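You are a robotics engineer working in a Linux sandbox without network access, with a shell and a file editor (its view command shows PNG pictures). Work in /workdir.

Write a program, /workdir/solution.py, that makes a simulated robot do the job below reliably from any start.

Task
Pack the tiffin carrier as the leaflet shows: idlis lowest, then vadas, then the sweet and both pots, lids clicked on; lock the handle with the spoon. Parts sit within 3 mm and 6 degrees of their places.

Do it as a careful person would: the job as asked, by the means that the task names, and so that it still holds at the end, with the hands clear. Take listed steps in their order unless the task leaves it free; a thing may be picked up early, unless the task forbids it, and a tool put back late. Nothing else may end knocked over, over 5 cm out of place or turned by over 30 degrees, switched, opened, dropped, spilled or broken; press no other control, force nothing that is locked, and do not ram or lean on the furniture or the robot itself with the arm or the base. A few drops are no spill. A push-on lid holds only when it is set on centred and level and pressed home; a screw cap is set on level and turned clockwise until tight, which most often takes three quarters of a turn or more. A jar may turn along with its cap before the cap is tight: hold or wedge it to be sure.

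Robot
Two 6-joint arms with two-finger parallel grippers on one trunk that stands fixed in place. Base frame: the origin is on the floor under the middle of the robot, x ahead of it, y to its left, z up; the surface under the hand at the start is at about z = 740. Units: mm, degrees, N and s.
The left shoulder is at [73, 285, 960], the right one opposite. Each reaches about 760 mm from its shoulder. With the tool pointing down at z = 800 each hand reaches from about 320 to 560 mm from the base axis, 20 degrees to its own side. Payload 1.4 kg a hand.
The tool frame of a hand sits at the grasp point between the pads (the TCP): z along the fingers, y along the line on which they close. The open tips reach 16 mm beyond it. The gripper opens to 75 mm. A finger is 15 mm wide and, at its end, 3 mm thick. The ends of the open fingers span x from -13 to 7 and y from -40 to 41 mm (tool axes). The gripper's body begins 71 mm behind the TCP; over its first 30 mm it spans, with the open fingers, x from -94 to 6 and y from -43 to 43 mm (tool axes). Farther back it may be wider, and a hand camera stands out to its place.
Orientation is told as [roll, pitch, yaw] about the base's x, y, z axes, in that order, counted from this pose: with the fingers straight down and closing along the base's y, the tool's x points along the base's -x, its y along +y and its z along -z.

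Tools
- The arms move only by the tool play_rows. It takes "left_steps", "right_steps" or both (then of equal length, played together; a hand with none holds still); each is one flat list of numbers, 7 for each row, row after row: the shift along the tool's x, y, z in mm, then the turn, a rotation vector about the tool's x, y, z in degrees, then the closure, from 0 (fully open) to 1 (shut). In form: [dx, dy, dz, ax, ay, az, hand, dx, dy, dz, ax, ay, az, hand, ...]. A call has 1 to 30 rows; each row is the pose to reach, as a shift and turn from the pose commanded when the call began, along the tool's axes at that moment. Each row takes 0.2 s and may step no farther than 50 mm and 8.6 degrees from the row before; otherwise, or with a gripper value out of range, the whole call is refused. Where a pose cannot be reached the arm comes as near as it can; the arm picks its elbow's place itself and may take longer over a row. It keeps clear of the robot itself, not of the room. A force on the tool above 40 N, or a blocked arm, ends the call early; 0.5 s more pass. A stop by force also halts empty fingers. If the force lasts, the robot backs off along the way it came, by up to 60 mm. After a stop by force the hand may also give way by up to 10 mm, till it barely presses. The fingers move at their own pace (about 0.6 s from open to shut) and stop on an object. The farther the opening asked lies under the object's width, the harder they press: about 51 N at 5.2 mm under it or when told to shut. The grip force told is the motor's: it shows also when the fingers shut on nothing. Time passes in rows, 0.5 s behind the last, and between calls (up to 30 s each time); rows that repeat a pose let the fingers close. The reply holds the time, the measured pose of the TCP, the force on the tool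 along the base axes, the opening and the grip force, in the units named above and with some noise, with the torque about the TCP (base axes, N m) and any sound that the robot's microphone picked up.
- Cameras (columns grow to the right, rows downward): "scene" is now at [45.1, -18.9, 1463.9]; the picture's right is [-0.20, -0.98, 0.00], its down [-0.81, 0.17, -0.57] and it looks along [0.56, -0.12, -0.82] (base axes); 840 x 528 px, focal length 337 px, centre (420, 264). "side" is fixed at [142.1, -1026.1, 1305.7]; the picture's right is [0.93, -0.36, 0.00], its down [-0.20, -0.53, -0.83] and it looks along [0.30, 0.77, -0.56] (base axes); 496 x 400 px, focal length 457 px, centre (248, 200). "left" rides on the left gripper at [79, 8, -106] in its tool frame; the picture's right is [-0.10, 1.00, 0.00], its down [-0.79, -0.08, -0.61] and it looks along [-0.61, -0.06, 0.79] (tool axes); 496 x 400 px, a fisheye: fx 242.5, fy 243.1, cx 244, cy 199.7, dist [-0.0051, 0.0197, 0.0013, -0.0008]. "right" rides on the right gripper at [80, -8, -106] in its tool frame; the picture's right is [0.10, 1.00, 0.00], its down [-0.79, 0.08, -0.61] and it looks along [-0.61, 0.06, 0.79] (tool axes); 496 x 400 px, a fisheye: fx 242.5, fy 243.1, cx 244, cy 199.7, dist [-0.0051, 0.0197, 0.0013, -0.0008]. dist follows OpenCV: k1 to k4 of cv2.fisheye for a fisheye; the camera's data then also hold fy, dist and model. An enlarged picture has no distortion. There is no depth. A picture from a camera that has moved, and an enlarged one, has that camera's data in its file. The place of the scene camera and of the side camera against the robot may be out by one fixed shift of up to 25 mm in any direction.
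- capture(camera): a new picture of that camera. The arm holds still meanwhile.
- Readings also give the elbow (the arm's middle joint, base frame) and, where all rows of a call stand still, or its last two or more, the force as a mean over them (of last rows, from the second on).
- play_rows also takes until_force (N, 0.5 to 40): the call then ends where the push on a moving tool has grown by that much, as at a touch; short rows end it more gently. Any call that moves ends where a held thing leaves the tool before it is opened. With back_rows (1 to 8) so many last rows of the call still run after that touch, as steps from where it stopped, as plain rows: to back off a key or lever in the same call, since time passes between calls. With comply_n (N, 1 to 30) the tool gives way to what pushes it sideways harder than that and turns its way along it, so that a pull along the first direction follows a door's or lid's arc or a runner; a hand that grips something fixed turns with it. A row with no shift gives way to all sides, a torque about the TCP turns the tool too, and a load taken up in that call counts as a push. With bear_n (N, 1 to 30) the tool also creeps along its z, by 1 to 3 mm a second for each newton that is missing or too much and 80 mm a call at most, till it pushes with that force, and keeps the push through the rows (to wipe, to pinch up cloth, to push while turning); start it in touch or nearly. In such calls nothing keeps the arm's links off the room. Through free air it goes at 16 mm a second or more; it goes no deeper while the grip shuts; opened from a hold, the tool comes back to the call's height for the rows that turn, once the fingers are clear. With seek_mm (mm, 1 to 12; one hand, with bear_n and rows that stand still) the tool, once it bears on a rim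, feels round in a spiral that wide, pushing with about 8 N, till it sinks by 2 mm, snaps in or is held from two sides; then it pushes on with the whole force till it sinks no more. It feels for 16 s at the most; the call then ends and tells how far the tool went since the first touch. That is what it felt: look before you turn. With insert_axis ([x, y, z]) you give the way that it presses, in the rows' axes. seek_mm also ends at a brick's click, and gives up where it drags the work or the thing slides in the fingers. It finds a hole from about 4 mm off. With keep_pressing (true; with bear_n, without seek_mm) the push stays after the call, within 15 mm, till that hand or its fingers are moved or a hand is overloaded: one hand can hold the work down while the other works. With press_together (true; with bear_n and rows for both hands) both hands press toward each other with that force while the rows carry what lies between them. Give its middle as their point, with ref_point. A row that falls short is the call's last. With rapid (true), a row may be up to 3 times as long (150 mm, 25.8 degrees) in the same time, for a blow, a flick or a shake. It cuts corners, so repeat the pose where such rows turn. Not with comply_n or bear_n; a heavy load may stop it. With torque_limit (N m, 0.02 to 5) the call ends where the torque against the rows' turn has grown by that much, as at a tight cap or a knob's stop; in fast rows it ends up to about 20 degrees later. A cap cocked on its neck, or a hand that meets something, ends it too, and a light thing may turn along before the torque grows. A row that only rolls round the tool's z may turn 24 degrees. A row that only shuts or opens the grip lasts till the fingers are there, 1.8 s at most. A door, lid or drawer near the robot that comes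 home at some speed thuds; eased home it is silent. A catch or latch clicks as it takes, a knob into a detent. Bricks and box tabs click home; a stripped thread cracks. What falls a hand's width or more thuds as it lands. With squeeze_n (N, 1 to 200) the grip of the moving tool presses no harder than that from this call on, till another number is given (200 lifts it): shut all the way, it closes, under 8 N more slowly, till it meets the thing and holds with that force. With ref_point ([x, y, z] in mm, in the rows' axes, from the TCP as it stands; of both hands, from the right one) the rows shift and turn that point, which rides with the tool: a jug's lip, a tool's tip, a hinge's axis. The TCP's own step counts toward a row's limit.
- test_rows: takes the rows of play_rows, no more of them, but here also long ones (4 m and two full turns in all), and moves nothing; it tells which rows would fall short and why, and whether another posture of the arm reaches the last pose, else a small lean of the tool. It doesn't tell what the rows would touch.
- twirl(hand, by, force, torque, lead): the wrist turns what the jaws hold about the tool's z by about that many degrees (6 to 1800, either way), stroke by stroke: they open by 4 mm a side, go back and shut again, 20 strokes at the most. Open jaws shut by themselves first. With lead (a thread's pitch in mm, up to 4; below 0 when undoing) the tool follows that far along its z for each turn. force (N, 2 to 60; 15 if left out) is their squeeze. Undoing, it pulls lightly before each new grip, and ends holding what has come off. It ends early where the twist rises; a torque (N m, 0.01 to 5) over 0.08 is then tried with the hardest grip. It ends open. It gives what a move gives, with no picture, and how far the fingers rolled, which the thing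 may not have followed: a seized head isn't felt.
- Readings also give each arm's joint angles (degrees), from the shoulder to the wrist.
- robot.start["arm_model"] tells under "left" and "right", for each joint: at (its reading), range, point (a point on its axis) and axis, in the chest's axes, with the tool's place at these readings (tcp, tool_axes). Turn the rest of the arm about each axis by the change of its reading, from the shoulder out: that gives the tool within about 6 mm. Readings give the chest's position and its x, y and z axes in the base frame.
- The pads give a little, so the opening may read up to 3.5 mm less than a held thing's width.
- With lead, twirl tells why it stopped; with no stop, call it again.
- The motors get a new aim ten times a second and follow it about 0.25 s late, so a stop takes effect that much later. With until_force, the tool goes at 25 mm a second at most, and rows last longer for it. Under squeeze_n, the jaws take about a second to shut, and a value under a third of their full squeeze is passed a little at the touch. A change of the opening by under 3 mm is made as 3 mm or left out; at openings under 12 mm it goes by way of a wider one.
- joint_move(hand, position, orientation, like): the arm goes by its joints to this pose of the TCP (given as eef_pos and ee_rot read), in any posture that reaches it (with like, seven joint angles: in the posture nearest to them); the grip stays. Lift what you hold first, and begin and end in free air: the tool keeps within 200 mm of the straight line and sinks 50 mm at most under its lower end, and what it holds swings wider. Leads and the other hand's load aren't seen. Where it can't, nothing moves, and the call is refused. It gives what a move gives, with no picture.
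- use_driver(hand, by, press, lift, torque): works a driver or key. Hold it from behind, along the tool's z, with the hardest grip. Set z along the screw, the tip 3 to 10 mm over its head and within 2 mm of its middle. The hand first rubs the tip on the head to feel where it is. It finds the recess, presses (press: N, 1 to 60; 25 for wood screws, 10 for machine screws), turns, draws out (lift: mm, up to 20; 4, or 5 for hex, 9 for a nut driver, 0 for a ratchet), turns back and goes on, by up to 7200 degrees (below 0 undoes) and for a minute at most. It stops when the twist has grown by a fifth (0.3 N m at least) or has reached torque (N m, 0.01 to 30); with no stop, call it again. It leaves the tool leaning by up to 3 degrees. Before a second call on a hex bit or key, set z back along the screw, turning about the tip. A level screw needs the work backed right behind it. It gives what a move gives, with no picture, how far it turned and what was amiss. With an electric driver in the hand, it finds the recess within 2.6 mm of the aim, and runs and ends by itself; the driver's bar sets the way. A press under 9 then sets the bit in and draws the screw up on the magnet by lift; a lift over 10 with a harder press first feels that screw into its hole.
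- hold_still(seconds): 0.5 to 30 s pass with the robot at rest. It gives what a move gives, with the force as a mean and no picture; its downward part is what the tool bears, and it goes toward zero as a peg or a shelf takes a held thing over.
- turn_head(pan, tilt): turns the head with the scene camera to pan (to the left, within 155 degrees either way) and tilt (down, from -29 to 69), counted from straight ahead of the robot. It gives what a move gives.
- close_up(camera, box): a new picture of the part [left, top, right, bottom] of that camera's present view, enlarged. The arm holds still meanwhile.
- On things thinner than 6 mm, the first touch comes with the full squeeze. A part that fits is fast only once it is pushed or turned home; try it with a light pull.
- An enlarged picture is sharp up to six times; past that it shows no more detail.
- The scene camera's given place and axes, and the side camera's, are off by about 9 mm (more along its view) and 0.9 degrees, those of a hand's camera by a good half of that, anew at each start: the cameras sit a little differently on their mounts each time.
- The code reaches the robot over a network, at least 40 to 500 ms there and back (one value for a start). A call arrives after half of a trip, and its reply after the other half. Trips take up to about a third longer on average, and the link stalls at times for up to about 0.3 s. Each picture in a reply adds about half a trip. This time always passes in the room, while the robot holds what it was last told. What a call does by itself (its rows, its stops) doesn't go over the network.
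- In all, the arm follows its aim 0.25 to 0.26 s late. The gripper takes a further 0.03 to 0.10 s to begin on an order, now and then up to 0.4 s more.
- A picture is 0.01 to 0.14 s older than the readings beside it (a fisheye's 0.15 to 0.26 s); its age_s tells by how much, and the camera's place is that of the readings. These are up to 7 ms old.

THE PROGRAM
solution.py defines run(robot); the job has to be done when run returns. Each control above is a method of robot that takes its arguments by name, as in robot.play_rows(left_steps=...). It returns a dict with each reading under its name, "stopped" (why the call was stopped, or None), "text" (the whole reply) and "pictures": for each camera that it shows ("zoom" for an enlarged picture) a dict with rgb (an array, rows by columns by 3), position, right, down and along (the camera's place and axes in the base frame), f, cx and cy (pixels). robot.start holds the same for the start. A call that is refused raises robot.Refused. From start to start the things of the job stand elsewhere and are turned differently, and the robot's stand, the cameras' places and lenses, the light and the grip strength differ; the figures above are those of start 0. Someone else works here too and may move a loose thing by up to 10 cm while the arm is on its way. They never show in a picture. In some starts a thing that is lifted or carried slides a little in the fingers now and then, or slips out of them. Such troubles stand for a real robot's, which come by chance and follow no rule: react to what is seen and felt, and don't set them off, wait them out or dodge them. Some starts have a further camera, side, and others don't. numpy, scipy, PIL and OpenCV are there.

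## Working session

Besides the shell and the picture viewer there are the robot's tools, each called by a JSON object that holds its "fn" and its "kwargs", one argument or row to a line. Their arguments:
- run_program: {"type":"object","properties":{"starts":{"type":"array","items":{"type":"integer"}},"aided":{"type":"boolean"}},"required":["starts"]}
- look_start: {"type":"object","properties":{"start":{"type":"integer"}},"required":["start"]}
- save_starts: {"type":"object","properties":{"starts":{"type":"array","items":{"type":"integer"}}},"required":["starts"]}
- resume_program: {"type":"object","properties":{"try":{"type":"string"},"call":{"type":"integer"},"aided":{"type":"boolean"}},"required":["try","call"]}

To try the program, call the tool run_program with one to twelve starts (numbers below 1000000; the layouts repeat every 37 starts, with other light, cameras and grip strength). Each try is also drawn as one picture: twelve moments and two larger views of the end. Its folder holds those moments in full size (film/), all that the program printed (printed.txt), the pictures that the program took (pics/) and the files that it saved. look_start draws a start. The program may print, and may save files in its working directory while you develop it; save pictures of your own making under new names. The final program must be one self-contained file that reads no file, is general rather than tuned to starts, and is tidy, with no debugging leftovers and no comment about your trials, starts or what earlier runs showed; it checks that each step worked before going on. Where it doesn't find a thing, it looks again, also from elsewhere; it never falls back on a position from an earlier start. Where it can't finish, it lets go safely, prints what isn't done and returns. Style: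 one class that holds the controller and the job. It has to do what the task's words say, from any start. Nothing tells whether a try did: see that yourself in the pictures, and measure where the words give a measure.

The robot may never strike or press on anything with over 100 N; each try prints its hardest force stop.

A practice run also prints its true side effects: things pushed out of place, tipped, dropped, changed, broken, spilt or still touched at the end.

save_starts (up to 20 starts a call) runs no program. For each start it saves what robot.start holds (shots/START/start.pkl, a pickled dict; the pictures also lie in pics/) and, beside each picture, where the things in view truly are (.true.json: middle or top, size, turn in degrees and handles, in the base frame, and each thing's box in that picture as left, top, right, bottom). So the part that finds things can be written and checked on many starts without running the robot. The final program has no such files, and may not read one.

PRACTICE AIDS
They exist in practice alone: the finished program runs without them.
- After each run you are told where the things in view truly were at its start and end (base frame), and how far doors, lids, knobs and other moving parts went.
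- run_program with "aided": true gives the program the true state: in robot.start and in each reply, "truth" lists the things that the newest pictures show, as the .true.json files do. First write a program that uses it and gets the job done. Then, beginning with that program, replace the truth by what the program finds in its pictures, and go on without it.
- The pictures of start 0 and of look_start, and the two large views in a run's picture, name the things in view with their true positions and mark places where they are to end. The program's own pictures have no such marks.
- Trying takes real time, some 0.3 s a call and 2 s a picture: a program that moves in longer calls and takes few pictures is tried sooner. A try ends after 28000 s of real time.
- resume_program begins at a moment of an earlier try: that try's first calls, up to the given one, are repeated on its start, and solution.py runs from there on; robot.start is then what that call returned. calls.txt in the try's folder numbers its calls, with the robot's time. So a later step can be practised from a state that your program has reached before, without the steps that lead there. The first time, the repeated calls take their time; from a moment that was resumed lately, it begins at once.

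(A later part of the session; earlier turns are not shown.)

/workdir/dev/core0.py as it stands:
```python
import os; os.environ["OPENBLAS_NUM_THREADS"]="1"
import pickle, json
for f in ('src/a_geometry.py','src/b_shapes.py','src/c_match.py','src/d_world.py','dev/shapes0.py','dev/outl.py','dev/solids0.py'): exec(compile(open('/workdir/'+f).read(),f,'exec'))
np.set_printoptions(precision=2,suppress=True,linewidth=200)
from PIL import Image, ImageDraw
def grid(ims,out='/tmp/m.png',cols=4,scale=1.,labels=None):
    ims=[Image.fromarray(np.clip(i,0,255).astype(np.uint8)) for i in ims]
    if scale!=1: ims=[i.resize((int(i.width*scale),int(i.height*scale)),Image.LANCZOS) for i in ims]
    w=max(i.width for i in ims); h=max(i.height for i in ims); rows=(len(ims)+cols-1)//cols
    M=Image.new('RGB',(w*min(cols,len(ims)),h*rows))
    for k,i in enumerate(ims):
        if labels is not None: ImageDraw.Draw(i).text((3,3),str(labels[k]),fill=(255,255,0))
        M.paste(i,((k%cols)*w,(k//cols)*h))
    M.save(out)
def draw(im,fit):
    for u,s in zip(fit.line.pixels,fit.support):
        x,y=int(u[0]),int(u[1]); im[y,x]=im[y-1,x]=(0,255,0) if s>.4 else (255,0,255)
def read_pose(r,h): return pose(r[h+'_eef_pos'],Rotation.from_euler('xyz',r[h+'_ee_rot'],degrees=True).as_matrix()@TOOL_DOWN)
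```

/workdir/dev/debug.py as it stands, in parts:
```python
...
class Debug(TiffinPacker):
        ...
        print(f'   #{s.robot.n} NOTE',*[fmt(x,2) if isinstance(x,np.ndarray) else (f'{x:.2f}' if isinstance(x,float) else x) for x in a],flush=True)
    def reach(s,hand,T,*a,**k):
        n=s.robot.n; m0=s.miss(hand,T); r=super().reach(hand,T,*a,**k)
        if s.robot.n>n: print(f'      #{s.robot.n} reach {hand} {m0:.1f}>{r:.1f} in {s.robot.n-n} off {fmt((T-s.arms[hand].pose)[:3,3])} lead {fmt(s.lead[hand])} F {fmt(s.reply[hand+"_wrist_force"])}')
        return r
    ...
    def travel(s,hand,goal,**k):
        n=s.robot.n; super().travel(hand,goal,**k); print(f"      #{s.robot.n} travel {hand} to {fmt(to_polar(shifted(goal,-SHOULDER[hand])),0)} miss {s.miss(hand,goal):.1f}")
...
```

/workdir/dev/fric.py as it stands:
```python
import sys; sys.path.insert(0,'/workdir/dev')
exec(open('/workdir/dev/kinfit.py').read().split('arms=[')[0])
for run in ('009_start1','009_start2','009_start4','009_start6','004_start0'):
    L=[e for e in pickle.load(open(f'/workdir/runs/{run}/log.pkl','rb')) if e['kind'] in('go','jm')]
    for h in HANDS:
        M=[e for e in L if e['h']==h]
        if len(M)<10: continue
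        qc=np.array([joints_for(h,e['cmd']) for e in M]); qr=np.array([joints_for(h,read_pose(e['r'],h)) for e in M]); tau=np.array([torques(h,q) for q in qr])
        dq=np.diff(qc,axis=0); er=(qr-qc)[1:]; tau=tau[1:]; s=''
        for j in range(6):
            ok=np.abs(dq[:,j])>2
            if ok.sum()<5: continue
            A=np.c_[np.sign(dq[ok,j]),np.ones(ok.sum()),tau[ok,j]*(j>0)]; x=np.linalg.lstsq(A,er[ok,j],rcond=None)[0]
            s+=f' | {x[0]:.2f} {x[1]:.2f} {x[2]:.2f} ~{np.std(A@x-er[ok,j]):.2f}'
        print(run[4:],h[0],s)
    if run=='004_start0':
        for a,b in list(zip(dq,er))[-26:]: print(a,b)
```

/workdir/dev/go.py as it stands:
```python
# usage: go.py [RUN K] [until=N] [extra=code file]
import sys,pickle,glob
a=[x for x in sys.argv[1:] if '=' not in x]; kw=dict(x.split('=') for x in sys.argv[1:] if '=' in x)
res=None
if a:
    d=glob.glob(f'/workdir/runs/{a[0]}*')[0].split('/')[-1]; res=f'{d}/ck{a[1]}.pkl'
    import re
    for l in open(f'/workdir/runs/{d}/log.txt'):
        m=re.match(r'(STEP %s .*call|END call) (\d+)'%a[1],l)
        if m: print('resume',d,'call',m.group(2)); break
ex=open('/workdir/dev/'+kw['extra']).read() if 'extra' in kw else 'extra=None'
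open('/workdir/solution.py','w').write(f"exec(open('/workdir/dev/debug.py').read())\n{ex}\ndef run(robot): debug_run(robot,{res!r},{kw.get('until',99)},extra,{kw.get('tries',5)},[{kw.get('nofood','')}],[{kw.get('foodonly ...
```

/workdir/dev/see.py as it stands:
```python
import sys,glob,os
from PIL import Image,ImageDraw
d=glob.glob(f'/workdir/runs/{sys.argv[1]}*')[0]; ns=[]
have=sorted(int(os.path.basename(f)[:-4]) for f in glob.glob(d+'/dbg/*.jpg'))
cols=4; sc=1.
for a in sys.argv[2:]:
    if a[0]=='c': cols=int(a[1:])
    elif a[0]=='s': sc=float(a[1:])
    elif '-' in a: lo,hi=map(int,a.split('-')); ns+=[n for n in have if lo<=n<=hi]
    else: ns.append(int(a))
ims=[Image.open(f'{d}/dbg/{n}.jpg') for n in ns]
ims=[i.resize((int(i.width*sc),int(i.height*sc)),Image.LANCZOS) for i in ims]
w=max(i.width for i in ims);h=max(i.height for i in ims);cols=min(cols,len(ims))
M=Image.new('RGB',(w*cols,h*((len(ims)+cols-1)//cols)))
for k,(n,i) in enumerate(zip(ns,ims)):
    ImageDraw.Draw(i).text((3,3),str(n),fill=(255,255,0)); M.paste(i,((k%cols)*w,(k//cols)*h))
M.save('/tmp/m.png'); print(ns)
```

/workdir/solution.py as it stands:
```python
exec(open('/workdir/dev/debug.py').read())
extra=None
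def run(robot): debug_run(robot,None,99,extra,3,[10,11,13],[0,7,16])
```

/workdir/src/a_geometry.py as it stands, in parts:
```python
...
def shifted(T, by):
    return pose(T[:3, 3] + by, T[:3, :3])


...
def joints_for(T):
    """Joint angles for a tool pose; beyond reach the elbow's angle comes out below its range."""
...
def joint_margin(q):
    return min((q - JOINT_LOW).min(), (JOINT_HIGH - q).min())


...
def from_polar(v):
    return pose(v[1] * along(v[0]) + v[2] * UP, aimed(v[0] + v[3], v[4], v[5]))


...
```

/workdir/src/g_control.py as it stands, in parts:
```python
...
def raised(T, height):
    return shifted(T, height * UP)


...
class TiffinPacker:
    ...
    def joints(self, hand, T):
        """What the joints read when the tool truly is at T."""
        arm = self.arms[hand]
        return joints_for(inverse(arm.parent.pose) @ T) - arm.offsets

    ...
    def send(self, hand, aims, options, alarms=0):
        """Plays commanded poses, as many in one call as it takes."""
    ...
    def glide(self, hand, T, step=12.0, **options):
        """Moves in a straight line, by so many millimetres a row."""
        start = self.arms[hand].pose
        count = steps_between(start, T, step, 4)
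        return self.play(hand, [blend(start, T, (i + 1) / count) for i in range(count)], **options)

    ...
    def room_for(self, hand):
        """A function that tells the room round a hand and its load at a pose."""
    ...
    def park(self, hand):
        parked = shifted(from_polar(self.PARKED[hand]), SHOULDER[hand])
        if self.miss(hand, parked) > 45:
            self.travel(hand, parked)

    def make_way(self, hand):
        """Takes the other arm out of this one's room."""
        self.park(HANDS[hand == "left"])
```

```bash
cd /workdir; awk '/^STEP 7/,/^STEP 8/' runs/023_start0/log.txt | cut -c1-170 | head -90
```

```text
STEP 7 the tin for the vadas call 429 t 963 real 1298 cpu 143
  #429 TAKE tin2 right tilt 12 side 0 room 25/19 at [595 -368 740]
      #431 travel left to [70 255 50 0 16 0] miss 4.5
      #432 gap right 26 {} -> 26.0 F 0.0
      #433 travel right to [-6 484 -131 -97 12 -0] miss 5.8
      ~434 r tin2 ok1 sc 0.74 sh 0.90 su 1 ch [0.6 1.2 -0.2 0.2 0.1 0.2] pr [2.0 1.9 1.7]
      #435 reach right 7.5>5.0 in 1 off [-4.4 1.8 -1.6] lead [3.0 1.5 2.8 0.5 -0.9 -0.0] F [0.6 -0.2 0.0]
      #438 reach right 16.8>1.0 in 3 off [-0.9 0.5 -0.0] lead [-0.9 2.9 1.0 0.2 -0.1 0.0] F [-0.1 -1.0 -0.3]
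      ~439 r tin2 ok1 sc 0.72 sh 0.80 su 3 ch [-1.0 0.7 -0.0 0.0 -0.0 -0.1] pr [0.8 0.9 0.9]
      #442 reach right 12.4>0.4 in 3 off [0.3 0.3 -0.0] lead [-1.4 2.9 1.4 0.2 -0.0 0.1] F [0.7 0.0 -1.0]
      #443 gap right 0 {'squeeze_n': 40.0} -> 3.2 F 51.4
      ~445 r tin2 ok1 sc 0.72 sh 0.76 su 3 ch [-0.1 -0.3 0.6 -1.5 0.2 0.7] pr [1.4 1.2 1.1]
  #445 taken True in hand off [0.1 -0.5 0.5 -1.7 0.1 0.7]
      #447 travel right to [18 382 31 13 13 -2] miss 3.2
      ~448 r tin2 ok1 sc 0.73 sh 0.76 su 1 ch [-0.1 0.0 0.2 -0.2 0.2 -0.1] pr [0.6 0.5 0.5]
      ~448 r frame0 ok1 sc 0.80 sh 0.41 su 1 ch [-1.2 0.6 0.4 0.0 0.1 0.1] pr [2.5 2.2 1.1]
      ~449 r tin2 ok1 sc 0.78 sh 0.76 su 2 ch [-0.2 0.0 0.1 -0.0 0.2 -0.1] pr [0.5 0.4 0.3]
      ~449 r frame0 ok1 sc 0.75 sh 0.44 su 1 ch [-0.1 -0.2 0.0 -0.0 0.0 0.0] pr [0.4 0.4 0.9]
      ~449 r tin1 ok1 sc 0.65 sh 0.57 su 3 ch [-0.1 -0.3 -0.1 -0.0 -0.0 0.0] pr [0.4 0.3 0.9]
      #452 reach right 3.2>1.5 in 3 off [-0.7 1.3 -0.4] lead [-2.1 3.0 3.9 0.5 -0.4 0.0] F [-0.3 -0.2 -1.5]
      ~453 r tin2 ok1 sc 0.76 sh 0.75 su 0 ch [-0.1 -0.1 0.1 -0.1 0.1 0.0] pr [0.5 0.4 0.4]
      ~453 r frame0 ok1 sc 0.72 sh 0.45 su 5 ch [0.8 0.9 -0.1 0.1 -0.0 -0.1] pr [0.8 0.7 0.8]
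      ~454 r tin2 ok1 sc 0.80 sh 0.75 su 1 ch [-0.1 0.0 0.1 -0.0 0.1 -0.1] pr [0.4 0.3 0.3]
      ~454 r frame0 ok1 sc 0.75 sh 0.45 su 0 ch [-0.0 0.1 0.1 0.0 0.0 0.0] pr [0.4 0.3 0.8]
      ~454 r tin1 ok1 sc 0.67 sh 0.59 su 1 ch [-0.0 -0.0 -0.2 -0.0 -0.0 -0.0] pr [0.3 0.3 0.8]
      ~456 r tin2 ok1 sc 0.76 sh 0.75 su 1 ch [-0.0 -0.1 -0.0 -0.1 0.1 0.0] pr [0.5 0.4 0.4]
      ~456 r frame0 ok1 sc 0.75 sh 0.45 su 1 ch [0.0 0.5 0.1 0.0 0.0 -0.0] pr [0.9 0.7 0.8]
      ~457 r tin2 ok1 sc 0.81 sh 0.75 su 1 ch [-0.1 -0.0 0.1 -0.0 0.1 -0.1] pr [0.4 0.3 0.3]
      ~457 r frame0 ok1 sc 0.75 sh 0.45 su 1 ch [-0.1 -0.1 0.1 -0.0 0.0 -0.0] pr [0.3 0.3 0.7]
      ~457 r tin1 ok1 sc 0.66 sh 0.56 su 2 ch [-0.0 -0.1 -0.1 -0.0 -0.0 -0.0] pr [0.3 0.3 0.7]
      #459 reach right 1.1>0.5 in 2 off [-0.3 0.3 -0.2] lead [-1.6 3.0 3.8 0.6 -0.3 0.1] F [-0.2 0.8 -1.0]
   #460 STOPPED play_rows: stopped in row 6 (right hand): the force on the tool changed by as much as was asked; the commanded pose now lies on the row's line, as far alo
   #461 STOPPED play_rows: stopped in row 4 (right hand): the force on the tool changed by as much as was asked; the commanded pose now lies on the row's line, as far alo
   #462 STOPPED play_rows: stopped in row 3 (right hand): the force on the tool changed by as much as was asked; the commanded pose now lies on the row's line, as far alo
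      ~464 r tin2 ok1 sc 0.74 sh 0.76 su 12 ch [3.3 -2.4 0.7 -2.4 -4.8 0.4] pr [2.1 2.0 2.0]
      ~464 r frame0 ok1 sc 0.76 sh 0.42 su 1 ch [-0.1 -1.0 0.0 -0.1 -0.0 0.2] pr [2.0 1.8 0.9]
      ~465 r tin2 ok1 sc 0.79 sh 0.76 su 1 ch [0.2 0.1 0.2 0.1 0.0 -0.1] pr [0.7 0.5 0.4]
      ~465 r frame0 ok1 sc 0.76 sh 0.45 su 2 ch [-0.4 0.1 0.2 0.0 0.1 0.0] pr [0.4 0.4 0.8]
      ~465 r tin1 ok1 sc 0.68 sh 0.60 su 2 ch [-0.1 -0.0 -0.3 -0.0 -0.0 -0.1] pr [0.4 0.3 0.8]
      #468 reach right 5.3>1.7 in 3 off [0.5 -1.5 -1.0] lead [0.0 0.1 2.9 0.3 -0.3 -0.0] F [-2.4 -0.4 -2.2]
      ~469 r tin2 ok1 sc 0.64 sh 0.76 su 1 ch [0.2 0.0 -0.2 -0.0 -0.1 0.1] pr [0.6 0.5 0.5]
      ~469 r frame0 ok1 sc 0.72 sh 0.46 su 2 ch [0.3 1.1 0.0 0.1 -0.0 -0.1] pr [1.3 1.1 0.9]
      ~470 r tin2 ok1 sc 0.68 sh 0.76 su 1 ch [0.1 0.1 -0.0 0.1 -0.1 -0.1] pr [0.5 0.4 0.3]
      ~470 r frame0 ok1 sc 0.75 sh 0.46 su 1 ch [-0.1 -0.0 0.2 0.0 0.0 0.1] pr [0.4 0.3 0.8]
      ~470 r tin1 ok1 sc 0.69 sh 0.66 su 1 ch [-0.1 -0.1 -0.3 -0.0 -0.0 0.0] pr [0.3 0.3 0.8]
      ~472 r tin2 ok1 sc 0.67 sh 0.77 su 1 ch [0.1 0.1 -0.1 0.0 -0.1 0.0] pr [0.5 0.4 0.4]
      ~472 r frame0 ok1 sc 0.68 sh 0.46 su 3 ch [0.1 0.9 -0.0 0.1 -0.0 -0.1] pr [0.9 0.7 0.7]
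      ~473 r tin2 ok1 sc 0.72 sh 0.76 su 1 ch [0.0 0.1 0.0 0.1 -0.0 -0.1] pr [0.4 0.3 0.3]
      ~473 r frame0 ok1 sc 0.72 sh 0.45 su 1 ch [-0.1 0.1 -0.0 -0.0 0.0 0.0] pr [0.3 0.3 0.6]
      ~473 r tin1 ok1 sc 0.70 sh 0.63 su 1 ch [-0.0 -0.1 -0.2 -0.0 -0.0 -0.0] pr [0.3 0.3 0.6]
      #476 reach right 0.8>0.8 in 3 off [-0.1 0.7 0.6] lead [0.3 0.4 3.4 0.4 -0.4 -0.1] F [-1.2 1.2 -0.9]
   #477 STOPPED play_rows: stopped in row 6 (right hand): the force on the tool changed by as much as was asked; the commanded pose now lies on the row's line, as far alo
   #478 STOPPED play_rows: stopped in row 3 (right hand): the force on the tool changed by as much as was asked; the commanded pose now lies on the row's line, as far alo
      ~480 r tin2 ok1 sc 0.63 sh 0.77 su 5 ch [2.3 -0.1 0.2 -0.7 -3.2 -0.7] pr [2.1 2.0 2.0]
      ~480 r frame0 ok1 sc 0.74 sh 0.45 su 1 ch [0.1 0.1 0.2 0.0 0.0 0.4] pr [1.9 1.7 0.8]
      ~481 r tin2 ok1 sc 0.65 sh 0.77 su 2 ch [0.6 -0.0 0.2 0.0 -0.2 0.2] pr [0.8 0.5 0.4]
      ~481 r frame0 ok1 sc 0.74 sh 0.45 su 2 ch [-0.1 -0.1 0.1 -0.0 0.0 0.0] pr [0.4 0.4 0.7]
      ~481 r tin1 ok1 sc 0.68 sh 0.66 su 1 ch [-0.2 -0.1 -0.3 -0.0 -0.0 -0.1] pr [0.3 0.3 0.7]
      #484 reach right 3.4>0.9 in 3 off [0.6 0.6 -0.3] lead [-0.9 0.3 3.5 -0.3 -0.2 0.3] F [-0.4 0.8 -0.4]
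      ~485 r tin2 ok1 sc 0.62 sh 0.77 su 1 ch [0.3 -0.0 -0.1 0.0 -0.1 0.0] pr [0.7 0.5 0.4]
      ~485 r frame0 ok1 sc 0.79 sh 0.36 su 2 ch [-1.0 -0.3 0.6 -0.0 0.1 0.1] pr [1.1 1.0 0.8]
      ~486 r tin2 ok1 sc 0.65 sh 0.77 su 2 ch [0.2 -0.1 0.1 -0.0 -0.1 0.1] pr [0.5 0.4 0.3]
      ~486 r frame0 ok1 sc 0.73 sh 0.45 su 1 ch [-0.0 -0.2 0.1 -0.0 0.0 0.0] pr [0.3 0.3 0.7]
      ~486 r tin1 ok1 sc 0.66 sh 0.70 su 1 ch [-0.1 -0.2 -0.3 -0.0 -0.0 -0.1] pr [0.3 0.3 0.7]
      #488 reach right 2.2>0.2 in 2 off [-0.2 -0.0 -0.1] lead [-1.5 0.3 3.5 -0.3 -0.2 0.4] F [0.8 -0.3 -1.4]
      ~490 r tin2 ok1 sc 0.64 sh 0.77 su 1 ch [0.2 0.0 0.0 0.0 -0.1 0.1] pr [0.5 0.4 0.4]
      ~490 r frame0 ok1 sc 0.77 sh 0.41 su 0 ch [-0.3 0.2 0.2 0.0 0.0 0.0] pr [1.0 0.8 0.7]
      ~491 r tin2 ok1 sc 0.68 sh 0.77 su 1 ch [0.1 -0.1 0.1 -0.0 -0.0 0.0] pr [0.5 0.3 0.3]
      ~491 r frame0 ok1 sc 0.76 sh 0.46 su 1 ch [0.0 -0.1 0.1 -0.0 -0.0 -0.0] pr [0.3 0.3 0.6]
      ~491 r tin1 ok1 sc 0.68 sh 0.67 su 1 ch [-0.1 -0.1 -0.2 -0.0 -0.0 -0.1] pr [0.3 0.2 0.6]
      #492 reach right 1.1>0.5 in 1 off [-0.0 -0.4 0.6] lead [-1.5 0.1 3.8 -0.2 -0.1 0.4] F [-0.5 0.3 -0.8]
      #494 reach right 1.6>0.9 in 1 off [-0.1 -0.8 -0.7] lead [-1.6 -0.4 3.4 -0.2 -0.1 0.4] F [0.2 -0.2 -0.6]
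      ~495 r tin2 ok1 sc 0.65 sh 0.77 su 0 ch [0.1 0.0 0.0 -0.0 -0.0 0.0] pr [0.5 0.4 0.4]
      ~495 r frame0 ok1 sc 0.73 sh 0.46 su 1 ch [-0.5 0.4 0.5 0.0 0.1 -0.0] pr [1.2 1.0 0.8]
      ~496 r tin2 ok1 sc 0.70 sh 0.77 su 1 ch [0.0 -0.0 0.1 -0.0 -0.0 0.0] pr [0.4 0.3 0.2]
      ~496 r frame0 ok1 sc 0.74 sh 0.46 su 1 ch [0.1 -0.0 0.2 -0.0 -0.0 -0.0] pr [0.4 0.3 0.5]
      ~496 r tin1 ok1 sc 0.74 sh 0.59 su 0 ch [0.1 0.0 -0.1 -0.0 -0.0 -0.1] pr [0.3 0.2 0.5]
      #498 reach right 3.5>0.9 in 1 off [-0.6 -0.7 -0.0] lead [-1.9 -0.9 3.4 -0.3 -0.1 0.4] F [-0.9 0.2 -0.7]
      ~499 r tin2 ok1 sc 0.67 sh 0.57 su 1 ch [0.0 -0.0 0.1 -0.2 0.0 0.1] pr [0.5 0.4 0.4]
      ~499 r frame0 ok1 sc 0.75 sh 0.49 su 1 ch [-0.4 0.3 -0.2 0.0 0.0 -0.1] pr [1.4 1.3 1.0]
      ~500 r tin2 ok1 sc 0.72 sh 0.57 su 1 ch [-0.1 -0.1 0.0 -0.0 0.1 -0.0] pr [0.4 0.3 0.2]
      ~500 r frame0 ok1 sc 0.80 sh 0.42 su 1 ch [0.1 -0.1 -0.1 -0.0 -0.0 -0.0] pr [0.4 0.2 0.2]
      ~500 r tin1 ok1 sc 0.74 sh 0.37 su 4 ch [0.4 0.1 -0.1 -0.1 0.0 -0.1] pr [0.3 0.2 0.3]
   #501 NOTE seat [0.91 2.47 -0.62]
      #502 gap right 17 {} -> 17.2 F 0.0
      #504 travel right to [23 409 -52 -25 17 12] miss 2.7
      ~505 r tin2 ok1 sc 0.69 sh 0.85 su 1 ch [0.5 -0.0 0.1 -0.5 -0.4 0.2] pr [2.2 2.1 2.3]
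      ~505 r frame0 ok1 sc 0.73 sh 0.36 su 5 ch [-2.2 -0.5 0.3 -0.0 0.1 0.0] pr [1.2 1.1 0.9]
   #505 NOTE tin off [-0.64 -0.37 -0.61 -0.38 0.37 0.50]
   TRUE in frame: frame[0.0 0.0 93.0]y0t0 tin[0.8 0.6 30.0]y0t0 tin[-0.6 0.8 76.0]y0t0 idli[1.6 28.3 21.0]y28t0 idli[26.7 -17.0 21.0]y45t0 idli[-26.6 -16.4 21.0]y54t0
```

```bash
cd /workdir; python dev/see.py 023_start0 456 457 465 473 491 496 s1.2 c3
```

```text
[456, 457, 465, 473, 491, 496]
```

View /tmp/m.png

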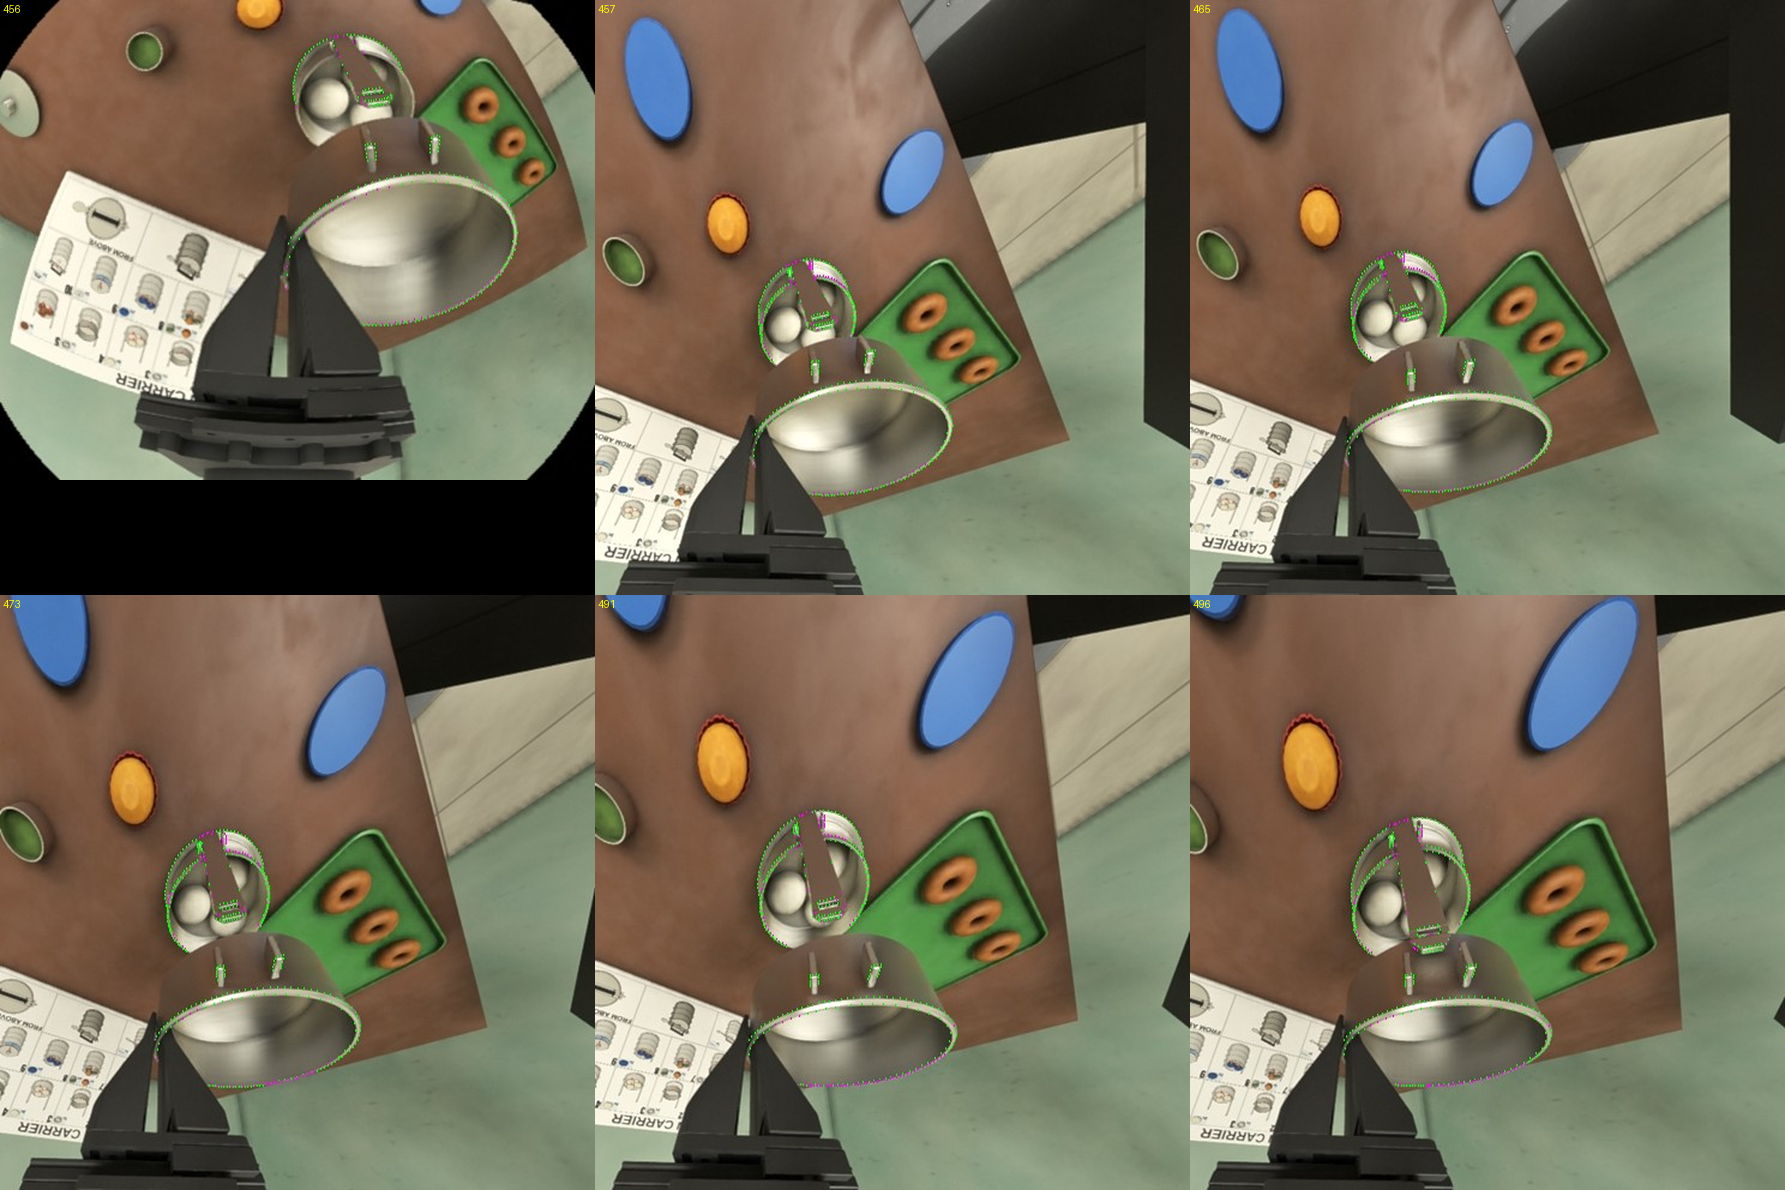

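```bash
cd /workdir; python dev/fric.py 2>&1 | head -12; grep -n "def torques" -A14 dev/kinfit.py; head -c 1500 runs/023_start0/calls.txt; sed -n '456,463p' runs/023_start0/calls.txt | cut -c1-400; ls runs/023_start0 | head -30
```

```text
Traceback (most recent call last):
  File "/workdir/dev/fric.py", line 2, in <module>
    exec(open('/workdir/dev/kinfit.py').read().split('arms=[')[0])
    ~~~~^^^^^^^^^^^^^^^^^^^^^^^^^^^^^^^^^^^^^^^^^^^^^^^^^^^^^^^^^^
  File "<string>", line 2, in <module>
  File "/workdir/dev/core0.py", line 3, in <module>
    for f in ('src/a_geometry.py','src/b_shapes.py','src/c_match.py','src/d_world.py','dev/shapes0.py','dev/outl.py','dev/solids0.py'): exec(compile(open('/workdir/'+f).read(),f,'exec'))
                                                                                                                                                     ~~~~^^^^^^^^^^^^^^^
FileNotFoundError: [Errno 2] No such file or directory: '/workdir/src/c_match.py'
5:def torques(h,q):
6-    T,p,a=arm_chain(h,q); ms=[(1.5,(p[1]+p[2])/2,1),(1.0,(p[2]+p[3])/2,2),(.45,(p[3]+p[4])/2,3),(.4,p[4],4),(.8,moved(T,[-35,0,-95]),5)]
7-    return np.array([sum(np.cross(c-p[j],[0,0,-9.81e-3*m])@a[j] for m,c,k in ms if k>=j) for j in range(6)])
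8-arms=[(h,R['X'][h],R['off'][h],[G for G in R['G'] if G['h']==h]) for R in PP for h in HANDS]
9-for h,X,o,Gs in arms:
10-    for G in Gs: G['tau']=torques(h,G['read']); w,V=np.linalg.eigh(G['A']+1e-6*np.eye(6)); G['W']=np.linalg.cholesky(np.linalg.inv(V@np.diag(1/np.maximum(w,1e-6))@V.T+np.diag([.3,.3,.3,.03,.03,.03])**2)).T
11-def res(v,mode,raw=False):
12-    out=[]; g=v[:12]
13-    for k,(h,X,o,Gs) in enumerate(arms):
14-        p=v[12+12*k:][:12]
15-        for G in Gs:
16-            q=G['read']+o+p[:6]+g[:6]*(G['tau']-[0,5,4,1,0,0])*(mode>0)+g[6:]*np.tanh(G['tau']/.05)*(mode>1)*[0,1,0,1,1,1]
17-            e=to_vector(inverse(G['C'])@tool_pose(h,q)@X@from_vector(p[6:])); out.append(e if raw else G['W']@e)
18-        if not raw: out.append(p/np.r_[[3]*6,[.5]*3,[.15]*3])
19-    return np.array(out) if raw else np.concatenate(out+[g])
1 6.5 s play_rows
2 9.4 s play_rows
3 14.3 s play_rows
4 15.2 s play_rows
5 16.5 s turn_head
6 16.7 s capture
7 17.1 s capture
8 19.9 s close_up
9 20.8 s close_up
10 21.6 s close_up
11 22.4 s close_up
12 23.6 s close_up
13 27.8 s close_up
14 28.2 s close_up
15 28.7 s close_up
16 29.2 s close_up
17 31.4 s close_up
18 31.9 s close_up
19 32.7 s close_up
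20 33.2 s close_up
21 33.8 s close_up
22 35.3 s close_up
23 35.8 s close_up
24 36.4 s close_up
25 37.0 s close_up
26 37.4 s close_up
27 44.6 s play_rows
28 46.5 s play_rows
29 48.1 s play_rows
30 48.4 s close_up
31 48.8 s capture
32 53.3 s play_rows
33 54.6 s play_rows
34 54.9 s close_up
35 55.2 s capture
36 60.5 s play_rows
37 62.2 s play_rows
38 63.6 s play_rows
39 63.9 s close_up
40 64.2 s capture
41 69.5 s play_rows
42 69.7 s capture
43 75.1 s play_rows
44 76.9 s play_rows
45 81.8 s play_rows
46 83.9 s play_rows
47 85.6 s play_rows
48 85.8 s close_up
49 86.4 s capture
50 91.2 s play_rows
51 92.5 s play_rows
52 92.8 s close_up
53 93.2 s capture
54 98.6 s play_rows
55 100.7 s play_rows
56 102.0 s play_rows
57 102.2 s close_up
58 102.7 s capture
59 108.0 s play_rows
60 108.2 s capture
61 115.2 s play_rows
62 118.9 s play_rows
63 119.1 s close_up
64 121.8 s play_rows
65 124.5 s play_rows
66 124.8 s close_up
67 128.0 s play_rows
68 129.3 s play_rows
69 131.1 s play_rows
70 131.3 s close_up
71 134.1 s play_rows
72 134.4 s close_up
73 137.7 s play_rows
74 139.5 s play_rows
75 140.8 s play_rows
76 143.2 s play_rows
77 143.4 s close_u456 1027.0 s capture
457 1027.5 s close_up
458 1030.3 s play_rows
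459 1032.7 s play_rows
460 1034.7 s play_rows
461 1036.6 s play_rows
462 1038.3 s play_rows
463 1040.1 s play_rows
calls.txt
ck0.pkl
ck1.pkl
ck2.pkl
ck3.pkl
ck4.pkl
ck5.pkl
ck6.pkl
ck7.pkl
ck8.pkl
ckfail.pkl
ckrec1.pkl
ckrec2.pkl
ckrec3.pkl
dbg
film
film.png
log.txt
pics
printed.txt
solution.py
```

```bash
cd /workdir; cat dev/edit.py; cat dev/core.py; python - <<'EOF'
s=open('/workdir/dev/debug.py').read()
s=s.replace("""    def reach(s,hand,T,*a,**k):
""","""    def send(s,hand,aims,options,alarms=0):
        n=s.robot.n; r=super().send(hand,aims,options,alarms)
        with open('moves.pkl','ab') as f: pickle.dump(dict(n=s.robot.n,calls=s.robot.n-n,hand=hand,aims=np.array([joints_for(shifted(a,-SHOULDER[hand])) for a in aims]),read=s.arms[hand].read.copy(),cmd=joints_for(shifted(s.command[hand],-SHOULDER[hand])),ok=r and not alarms,options=options,load=s.held[hand] and s.held[hand].kind,F=s.reply[hand+'_wrist_force'],joints=s.reply.get(hand+'_joint angles'),t=s.robot.t),f)
        return r
    def reach(s,hand,T,*a,**k):
""",1)
open('/workdir/dev/debug.py','w').write(s)
EOF
cat > dev/x3.py <<'EOF'
def extra(J):
    rng=np.random.default_rng(1)
    for h in HANDS: J.park(h)
    for h in HANDS:
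        J.make_way(h)
        for k in range(5):
            az=(-45 if h=='left' else 25)+rng.normal()*8
            P=[az,rng.uniform(380,540),rng.uniform(45,70),rng.uniform(-40,40),rng.uniform(10,40),rng.uniform(-10,10)]
            if k==0: P[1]=400
            T=shifted(from_polar(P),SHOULDER[h])
            if joint_margin(J.joints(h,T))<3: P[1]-=60; T=shifted(from_polar(P),SHOULDER[h])
            J.travel(h,T); J.reach(h,T,0.5)
            for d in (-3,-6,-12,-25): J.glide(h,raised(T,d),step=5)
            J.glide(h,T,step=5); J.reach(h,T,0.5,tries=1)
            J.glide(h,raised(T,-25),step=5,until_force=7)
            for i in range(6): J.glide(h,shifted(raised(T,-15),rng.normal(size=3)*[4,4,6]),step=3)
EOF
python dev/go.py until=0 extra=x3.py
```

```text
def sub(p,a,b,end=None):
    p='/workdir/src/'+[f for f in __import__('os').listdir('/workdir/src') if f.startswith(p)][0]; s=open(p).read()
    assert s.count(a)==1,(p,a,s.count(a))
    if end is None: s=s.replace(a,b)
    else:
        i=s.index(a); j=s.index(end,i+1) if end else len(s); s=s[:i]+b+s[j:]
    open(p,'w').write(s)
import os; os.environ["OPENBLAS_NUM_THREADS"]="1"
import pickle, json, glob, time, sys
_src=''.join(open(f).read() for f in sorted(glob.glob('/workdir/src/*.py'))); _f=f'/tmp/all_{hash(_src)%1000 if 0 else 0}.py'; open(_f,'w').write(_src); exec(compile(_src,_f,'exec'))
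np.set_printoptions(precision=2,suppress=True,linewidth=200)
from PIL import Image, ImageDraw
def grid(ims,out='/tmp/m.png',cols=4,scale=1.,labels=None):
    ims=[Image.fromarray(np.clip(i,0,255).astype(np.uint8)) for i in ims]
    if scale!=1: ims=[i.resize((int(i.width*scale),int(i.height*scale)),Image.LANCZOS) for i in ims]
    w=max(i.width for i in ims); h=max(i.height for i in ims); rows=(len(ims)+cols-1)//cols
    M=Image.new('RGB',(w*min(cols,len(ims)),h*rows))
    for k,i in enumerate(ims):
        if labels is not None: ImageDraw.Draw(i).text((3,3),str(labels[k]),fill=(255,255,0))
        M.paste(i,((k%cols)*w,(k//cols)*h))
    M.save(out)
def draw(im,fit,ok=True):
    for u,s in zip(fit.line.pixels,fit.support):
        x,y=int(u[0]),int(u[1]); im[y,x]=im[y-1,x]=((0,255,0) if ok else (255,255,0)) if s>.4 else (255,0,255)
KIND={'tiffin frame':'frame','tiffin tin':'tin','idli':'idli','vada':'vada','chutney pot':'pot','laddoo sweet':'laddoo','tiffin lid':'lid','carrying handle':'handle','tiffin spoon':'spoon'}
def survey_data():
    out={}
    for d in glob.glob('/workdir/runs/013_start*')+glob.glob('/workdir/runs/009_start*'):
        L=pickle.load(open(d+'/log.pkl','rb')); P=[e for e in L if e['kind']=='pic' and e['h']=='scene']
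        out[int(d.split('start')[1])]=([e['pic'] for e in P],P[0]['truth'] or L[0]['r']['truth'])
    return dict(sorted(out.items()))
```

{"fn": "run_program", "kwargs": {
  "starts": [0,7,10,11],
  "aided": true
}}

```text
start 0: the program ran to its end; ended at 69 s after 34 calls; force stops 0; side effects: none; picture: runs/024_start0/film.png
truly, at the start (base frame, mm): tiffin frame middle [496.0, -198.0, 833.0], turned 89.0 degrees; tiffin tin middle [595.0, -13.0, 766.0], turned -27.0 degrees; tiffin tin middle [592.0, -367.0, 766.0], turned 97.0 degrees; tiffin tin middle [566.0, 191.0, 766.0], turned -54.0 degrees; idli middle [366.0, 153.0, 755.0], turned -85.0 degrees; vada middle [288.0, 146.0, 754.0], turned -85.0 degrees; idli middle [372.0, 75.0, 755.0], turned -85.0 degrees; vada middle [294.0, 69.0, 754.0], turned -85.0 degrees; idli middle [378.0, -3.0, 755.0], turned -85.0 degrees; vada middle [301.0, -9.0, 754.0], turned -85.0 degrees; chutney pot middle [264.0, -421.0, 755.0], turned -159.0 degrees; chutney pot middle [476.0, -341.0, 755.0], turned 57.0 degrees; laddoo sweet middle [379.0, -215.0, 758.0], turned -168.0 degrees; tiffin lid middle [652.0, -545.0, 752.0], turned 178.0 degrees; carrying handle middle [407.0, -504.0, 765.0], turned 135.0 degrees; tiffin spoon middle [298.0, -566.0, 754.0], turned -90.0 degrees
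truly, at the end (base frame, mm): tiffin frame middle [496.0, -198.0, 833.0], turned 89.0 degrees; tiffin tin middle [595.0, -13.0, 766.0], turned -27.0 degrees; tiffin tin middle [592.0, -367.0, 766.0], turned 97.0 degrees; tiffin tin middle [566.0, 191.0, 766.0], turned -54.0 degrees; idli middle [366.0, 153.0, 755.0], turned -85.0 degrees; vada middle [288.0, 146.0, 754.0], turned -85.0 degrees; idli middle [372.0, 75.0, 755.0], turned -85.0 degrees; vada middle [294.0, 69.0, 754.0], turned -85.0 degrees; idli middle [378.0, -3.0, 755.0], turned -85.0 degrees; vada middle [301.0, -9.0, 754.0], turned -85.0 degrees; chutney pot middle [264.0, -421.0, 755.0], turned -159.0 degrees; chutney pot middle [476.0, -341.0, 755.0], turned 57.0 degrees; laddoo sweet middle [379.0, -215.0, 758.0], turned -168.0 degrees; tiffin lid middle [652.0, -545.0, 752.0], turned 178.0 degrees; carrying handle middle [407.0, -504.0, 765.0], turned 135.0 degrees; tiffin spoon middle [298.0, -566.0, 754.0], turned -90.0 degrees
FAILED Trouble('no clear way for the left arm')

start 7: the program ran to its end; ended at 70 s after 36 calls; force stops 0; side effects: none; picture: runs/024_start7/film.png
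truly, at the start (base frame, mm): tiffin frame middle [452.0, -195.0, 833.0], turned 93.0 degrees; tiffin tin middle [577.0, -35.0, 766.0], turned 20.0 degrees; tiffin tin middle [584.0, -360.0, 766.0], turned -21.0 degrees; tiffin tin middle [576.0, 191.0, 766.0], turned 116.0 degrees; idli middle [376.0, 152.0, 755.0], turned -84.0 degrees; vada middle [299.0, 144.0, 754.0], turned -84.0 degrees; idli middle [385.0, 74.0, 755.0], turned -84.0 degrees; vada middle [307.0, 66.0, 754.0], turned -84.0 degrees; idli middle [393.0, -3.0, 755.0], turned -84.0 degrees; vada middle [315.0, -11.0, 754.0], turned -84.0 degrees; chutney pot middle [610.0, -175.0, 755.0], turned -145.0 degrees; chutney pot middle [308.0, -148.0, 755.0], turned 151.0 degrees; laddoo sweet middle [331.0, -258.0, 758.0], turned 154.0 degrees; tiffin lid middle [559.0, -575.0, 752.0], turned 70.0 degrees; carrying handle middle [375.0, -562.0, 765.0], turned -85.0 degrees; tiffin spoon middle [306.0, -549.0, 754.0], turned -89.0 degrees
truly, at the end (base frame, mm): tiffin frame middle [452.0, -195.0, 833.0], turned 93.0 degrees; tiffin tin middle [577.0, -35.0, 766.0], turned 20.0 degrees; tiffin tin middle [584.0, -360.0, 766.0], turned -21.0 degrees; tiffin tin middle [576.0, 191.0, 766.0], turned 116.0 degrees; idli middle [376.0, 152.0, 755.0], turned -84.0 degrees; vada middle [299.0, 144.0, 754.0], turned -84.0 degrees; idli middle [385.0, 74.0, 755.0], turned -84.0 degrees; vada middle [307.0, 66.0, 754.0], turned -84.0 degrees; idli middle [393.0, -3.0, 755.0], turned -84.0 degrees; vada middle [315.0, -11.0, 754.0], turned -84.0 degrees; chutney pot middle [610.0, -175.0, 755.0], turned -145.0 degrees; chutney pot middle [308.0, -148.0, 755.0], turned 151.0 degrees; laddoo sweet middle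 [331.0, -258.0, 758.0], turned 154.0 degrees; tiffin lid middle [559.0, -575.0, 752.0], turned 70.0 degrees; carrying handle middle [375.0, -562.0, 765.0], turned -85.0 degrees; tiffin spoon middle [306.0, -549.0, 754.0], turned -89.0 degrees
FAILED Trouble('no clear way for the left arm')

start 10: the program ran to its end; ended at 79 s after 39 calls; force stops 0; side effects: none; picture: runs/024_start10/film.png
truly, at the start (base frame, mm): tiffin frame middle [561.0, -170.0, 833.0], turned -11.0 degrees; tiffin tin middle [551.0, 3.0, 766.0], turned 71.0 degrees; tiffin tin middle [567.0, -343.0, 766.0], turned -5.0 degrees; tiffin tin middle [556.0, 195.0, 766.0], turned -24.0 degrees; idli middle [366.0, 185.0, 755.0], turned -89.0 degrees; vada middle [288.0, 184.0, 754.0], turned -89.0 degrees; idli middle [367.0, 107.0, 755.0], turned -89.0 degrees; vada middle [289.0, 106.0, 754.0], turned -89.0 degrees; idli middle [368.0, 29.0, 755.0], turned -89.0 degrees; vada middle [290.0, 28.0, 754.0], turned -89.0 degrees; chutney pot middle [461.0, -637.0, 755.0], turned 27.0 degrees; chutney pot middle [364.0, -290.0, 755.0], turned 121.0 degrees; laddoo sweet middle [321.0, -92.0, 758.0], turned -160.0 degrees; tiffin lid middle [589.0, -613.0, 752.0], turned -24.0 degrees; carrying handle middle [399.0, -439.0, 765.0], turned 138.0 degrees; tiffin spoon middle [334.0, -615.0, 754.0], turned -116.0 degrees
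truly, at the end (base frame, mm): tiffin frame middle [561.0, -170.0, 833.0], turned -11.0 degrees; tiffin tin middle [551.0, 3.0, 766.0], turned 71.0 degrees; tiffin tin middle [567.0, -343.0, 766.0], turned -5.0 degrees; tiffin tin middle [556.0, 195.0, 766.0], turned -24.0 degrees; idli middle [366.0, 185.0, 755.0], turned -89.0 degrees; vada middle [288.0, 184.0, 754.0], turned -89.0 degrees; idli middle [367.0, 107.0, 755.0], turned -89.0 degrees; vada middle [289.0, 106.0, 754.0], turned -89.0 degrees; idli middle [368.0, 29.0, 755.0], turned -89.0 degrees; vada middle [290.0, 28.0, 754.0], turned -89.0 degrees; chutney pot middle [461.0, -637.0, 755.0], turned 27.0 degrees; chutney pot middle [364.0, -290.0, 755.0], turned 121.0 degrees; laddoo sweet middle [321.0, -92.0, 758.0], turned -160.0 degrees; tiffin lid middle [589.0, -613.0, 752.0], turned -24.0 degrees; carrying handle middle [399.0, -439.0, 765.0], turned 138.0 degrees; tiffin spoon middle [334.0, -615.0, 754.0], turned -116.0 degrees
FAILED Trouble('no clear way for the left arm')

start 11: the program ran to its end; ended at 71 s after 38 calls; force stops 0; side effects: none; picture: runs/024_start11/film.png
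truly, at the start (base frame, mm): tiffin frame middle [449.0, -114.0, 833.0], turned -177.0 degrees; tiffin tin middle [623.0, 70.0, 766.0], turned -18.0 degrees; tiffin tin middle [546.0, -282.0, 766.0], turned 19.0 degrees; tiffin tin middle [572.0, 252.0, 766.0], turned 176.0 degrees; idli middle [407.0, 204.0, 755.0], turned -90.0 degrees; vada middle [329.0, 204.0, 754.0], turned -90.0 degrees; idli middle [407.0, 126.0, 755.0], turned -90.0 degrees; vada middle [329.0, 126.0, 754.0], turned -90.0 degrees; idli middle [406.0, 48.0, 755.0], turned -90.0 degrees; vada middle [328.0, 48.0, 754.0], turned -90.0 degrees; chutney pot middle [597.0, -85.0, 755.0], turned -150.0 degrees; chutney pot middle [378.0, -249.0, 755.0], turned -103.0 degrees; laddoo sweet middle [291.0, -247.0, 758.0], turned -158.0 degrees; tiffin lid middle [578.0, -473.0, 752.0], turned 9.0 degrees; carrying handle middle [426.0, -499.0, 765.0], turned 108.0 degrees; tiffin spoon middle [312.0, -524.0, 754.0], turned -61.0 degrees
truly, at the end (base frame, mm): tiffin frame middle [449.0, -114.0, 833.0], turned -177.0 degrees; tiffin tin middle [623.0, 70.0, 766.0], turned -18.0 degrees; tiffin tin middle [546.0, -282.0, 766.0], turned 19.0 degrees; tiffin tin middle [572.0, 252.0, 766.0], turned 176.0 degrees; idli middle [407.0, 204.0, 755.0], turned -90.0 degrees; vada middle [329.0, 204.0, 754.0], turned -90.0 degrees; idli middle [407.0, 126.0, 755.0], turned -90.0 degrees; vada middle [329.0, 126.0, 754.0], turned -90.0 degrees; idli middle [406.0, 48.0, 755.0], turned -90.0 degrees; vada middle [328.0, 48.0, 754.0], turned -90.0 degrees; chutney pot middle [597.0, -85.0, 755.0], turned -150.0 degrees; chutney pot middle [378.0, -249.0, 755.0], turned -103.0 degrees; laddoo sweet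 middle [291.0, -247.0, 758.0], turned -158.0 degrees; tiffin lid middle [578.0, -473.0, 752.0], turned 9.0 degrees; carrying handle middle [426.0, -499.0, 765.0], turned 108.0 degrees; tiffin spoon middle [312.0, -524.0, 754.0], turned -61.0 degrees
FAILED Trouble('no clear way for the left arm')
```

```bash
cd /workdir; cat > dev/x3.py <<'EOF'
def extra(J):
    rng=np.random.default_rng(1)
    for h in HANDS: J.park(h)
    for h in HANDS:
        J.make_way(h)
        for k in range(5):
            while True:
                az=(-45 if h=='left' else 25)+rng.normal()*8
                P=[az,rng.uniform(360,560),rng.uniform(25,45),rng.uniform(-40,40),rng.uniform(10,40),rng.uniform(-10,10)]
                T=shifted(from_polar(P),SHOULDER[h])
                if min(joint_margin(J.joints(h,raised(T,d))) for d in (0,-25))>4 and J.room_for(h)(T)>30: break
            try: J.travel(h,T)
            except Trouble: continue
            J.reach(h,T,0.5)
            for d in (-3,-6,-12,-25): J.glide(h,raised(T,d),step=5)
            J.glide(h,T,step=5); J.reach(h,T,0.5,tries=1)
            J.glide(h,raised(T,-25),step=5,until_force=7)
            for i in range(5): J.glide(h,shifted(raised(T,-10),rng.normal(size=3)*[4,4,5]),step=3)
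EOF
python dev/go.py until=0 extra=x3.py
```

```text
(no output)
```

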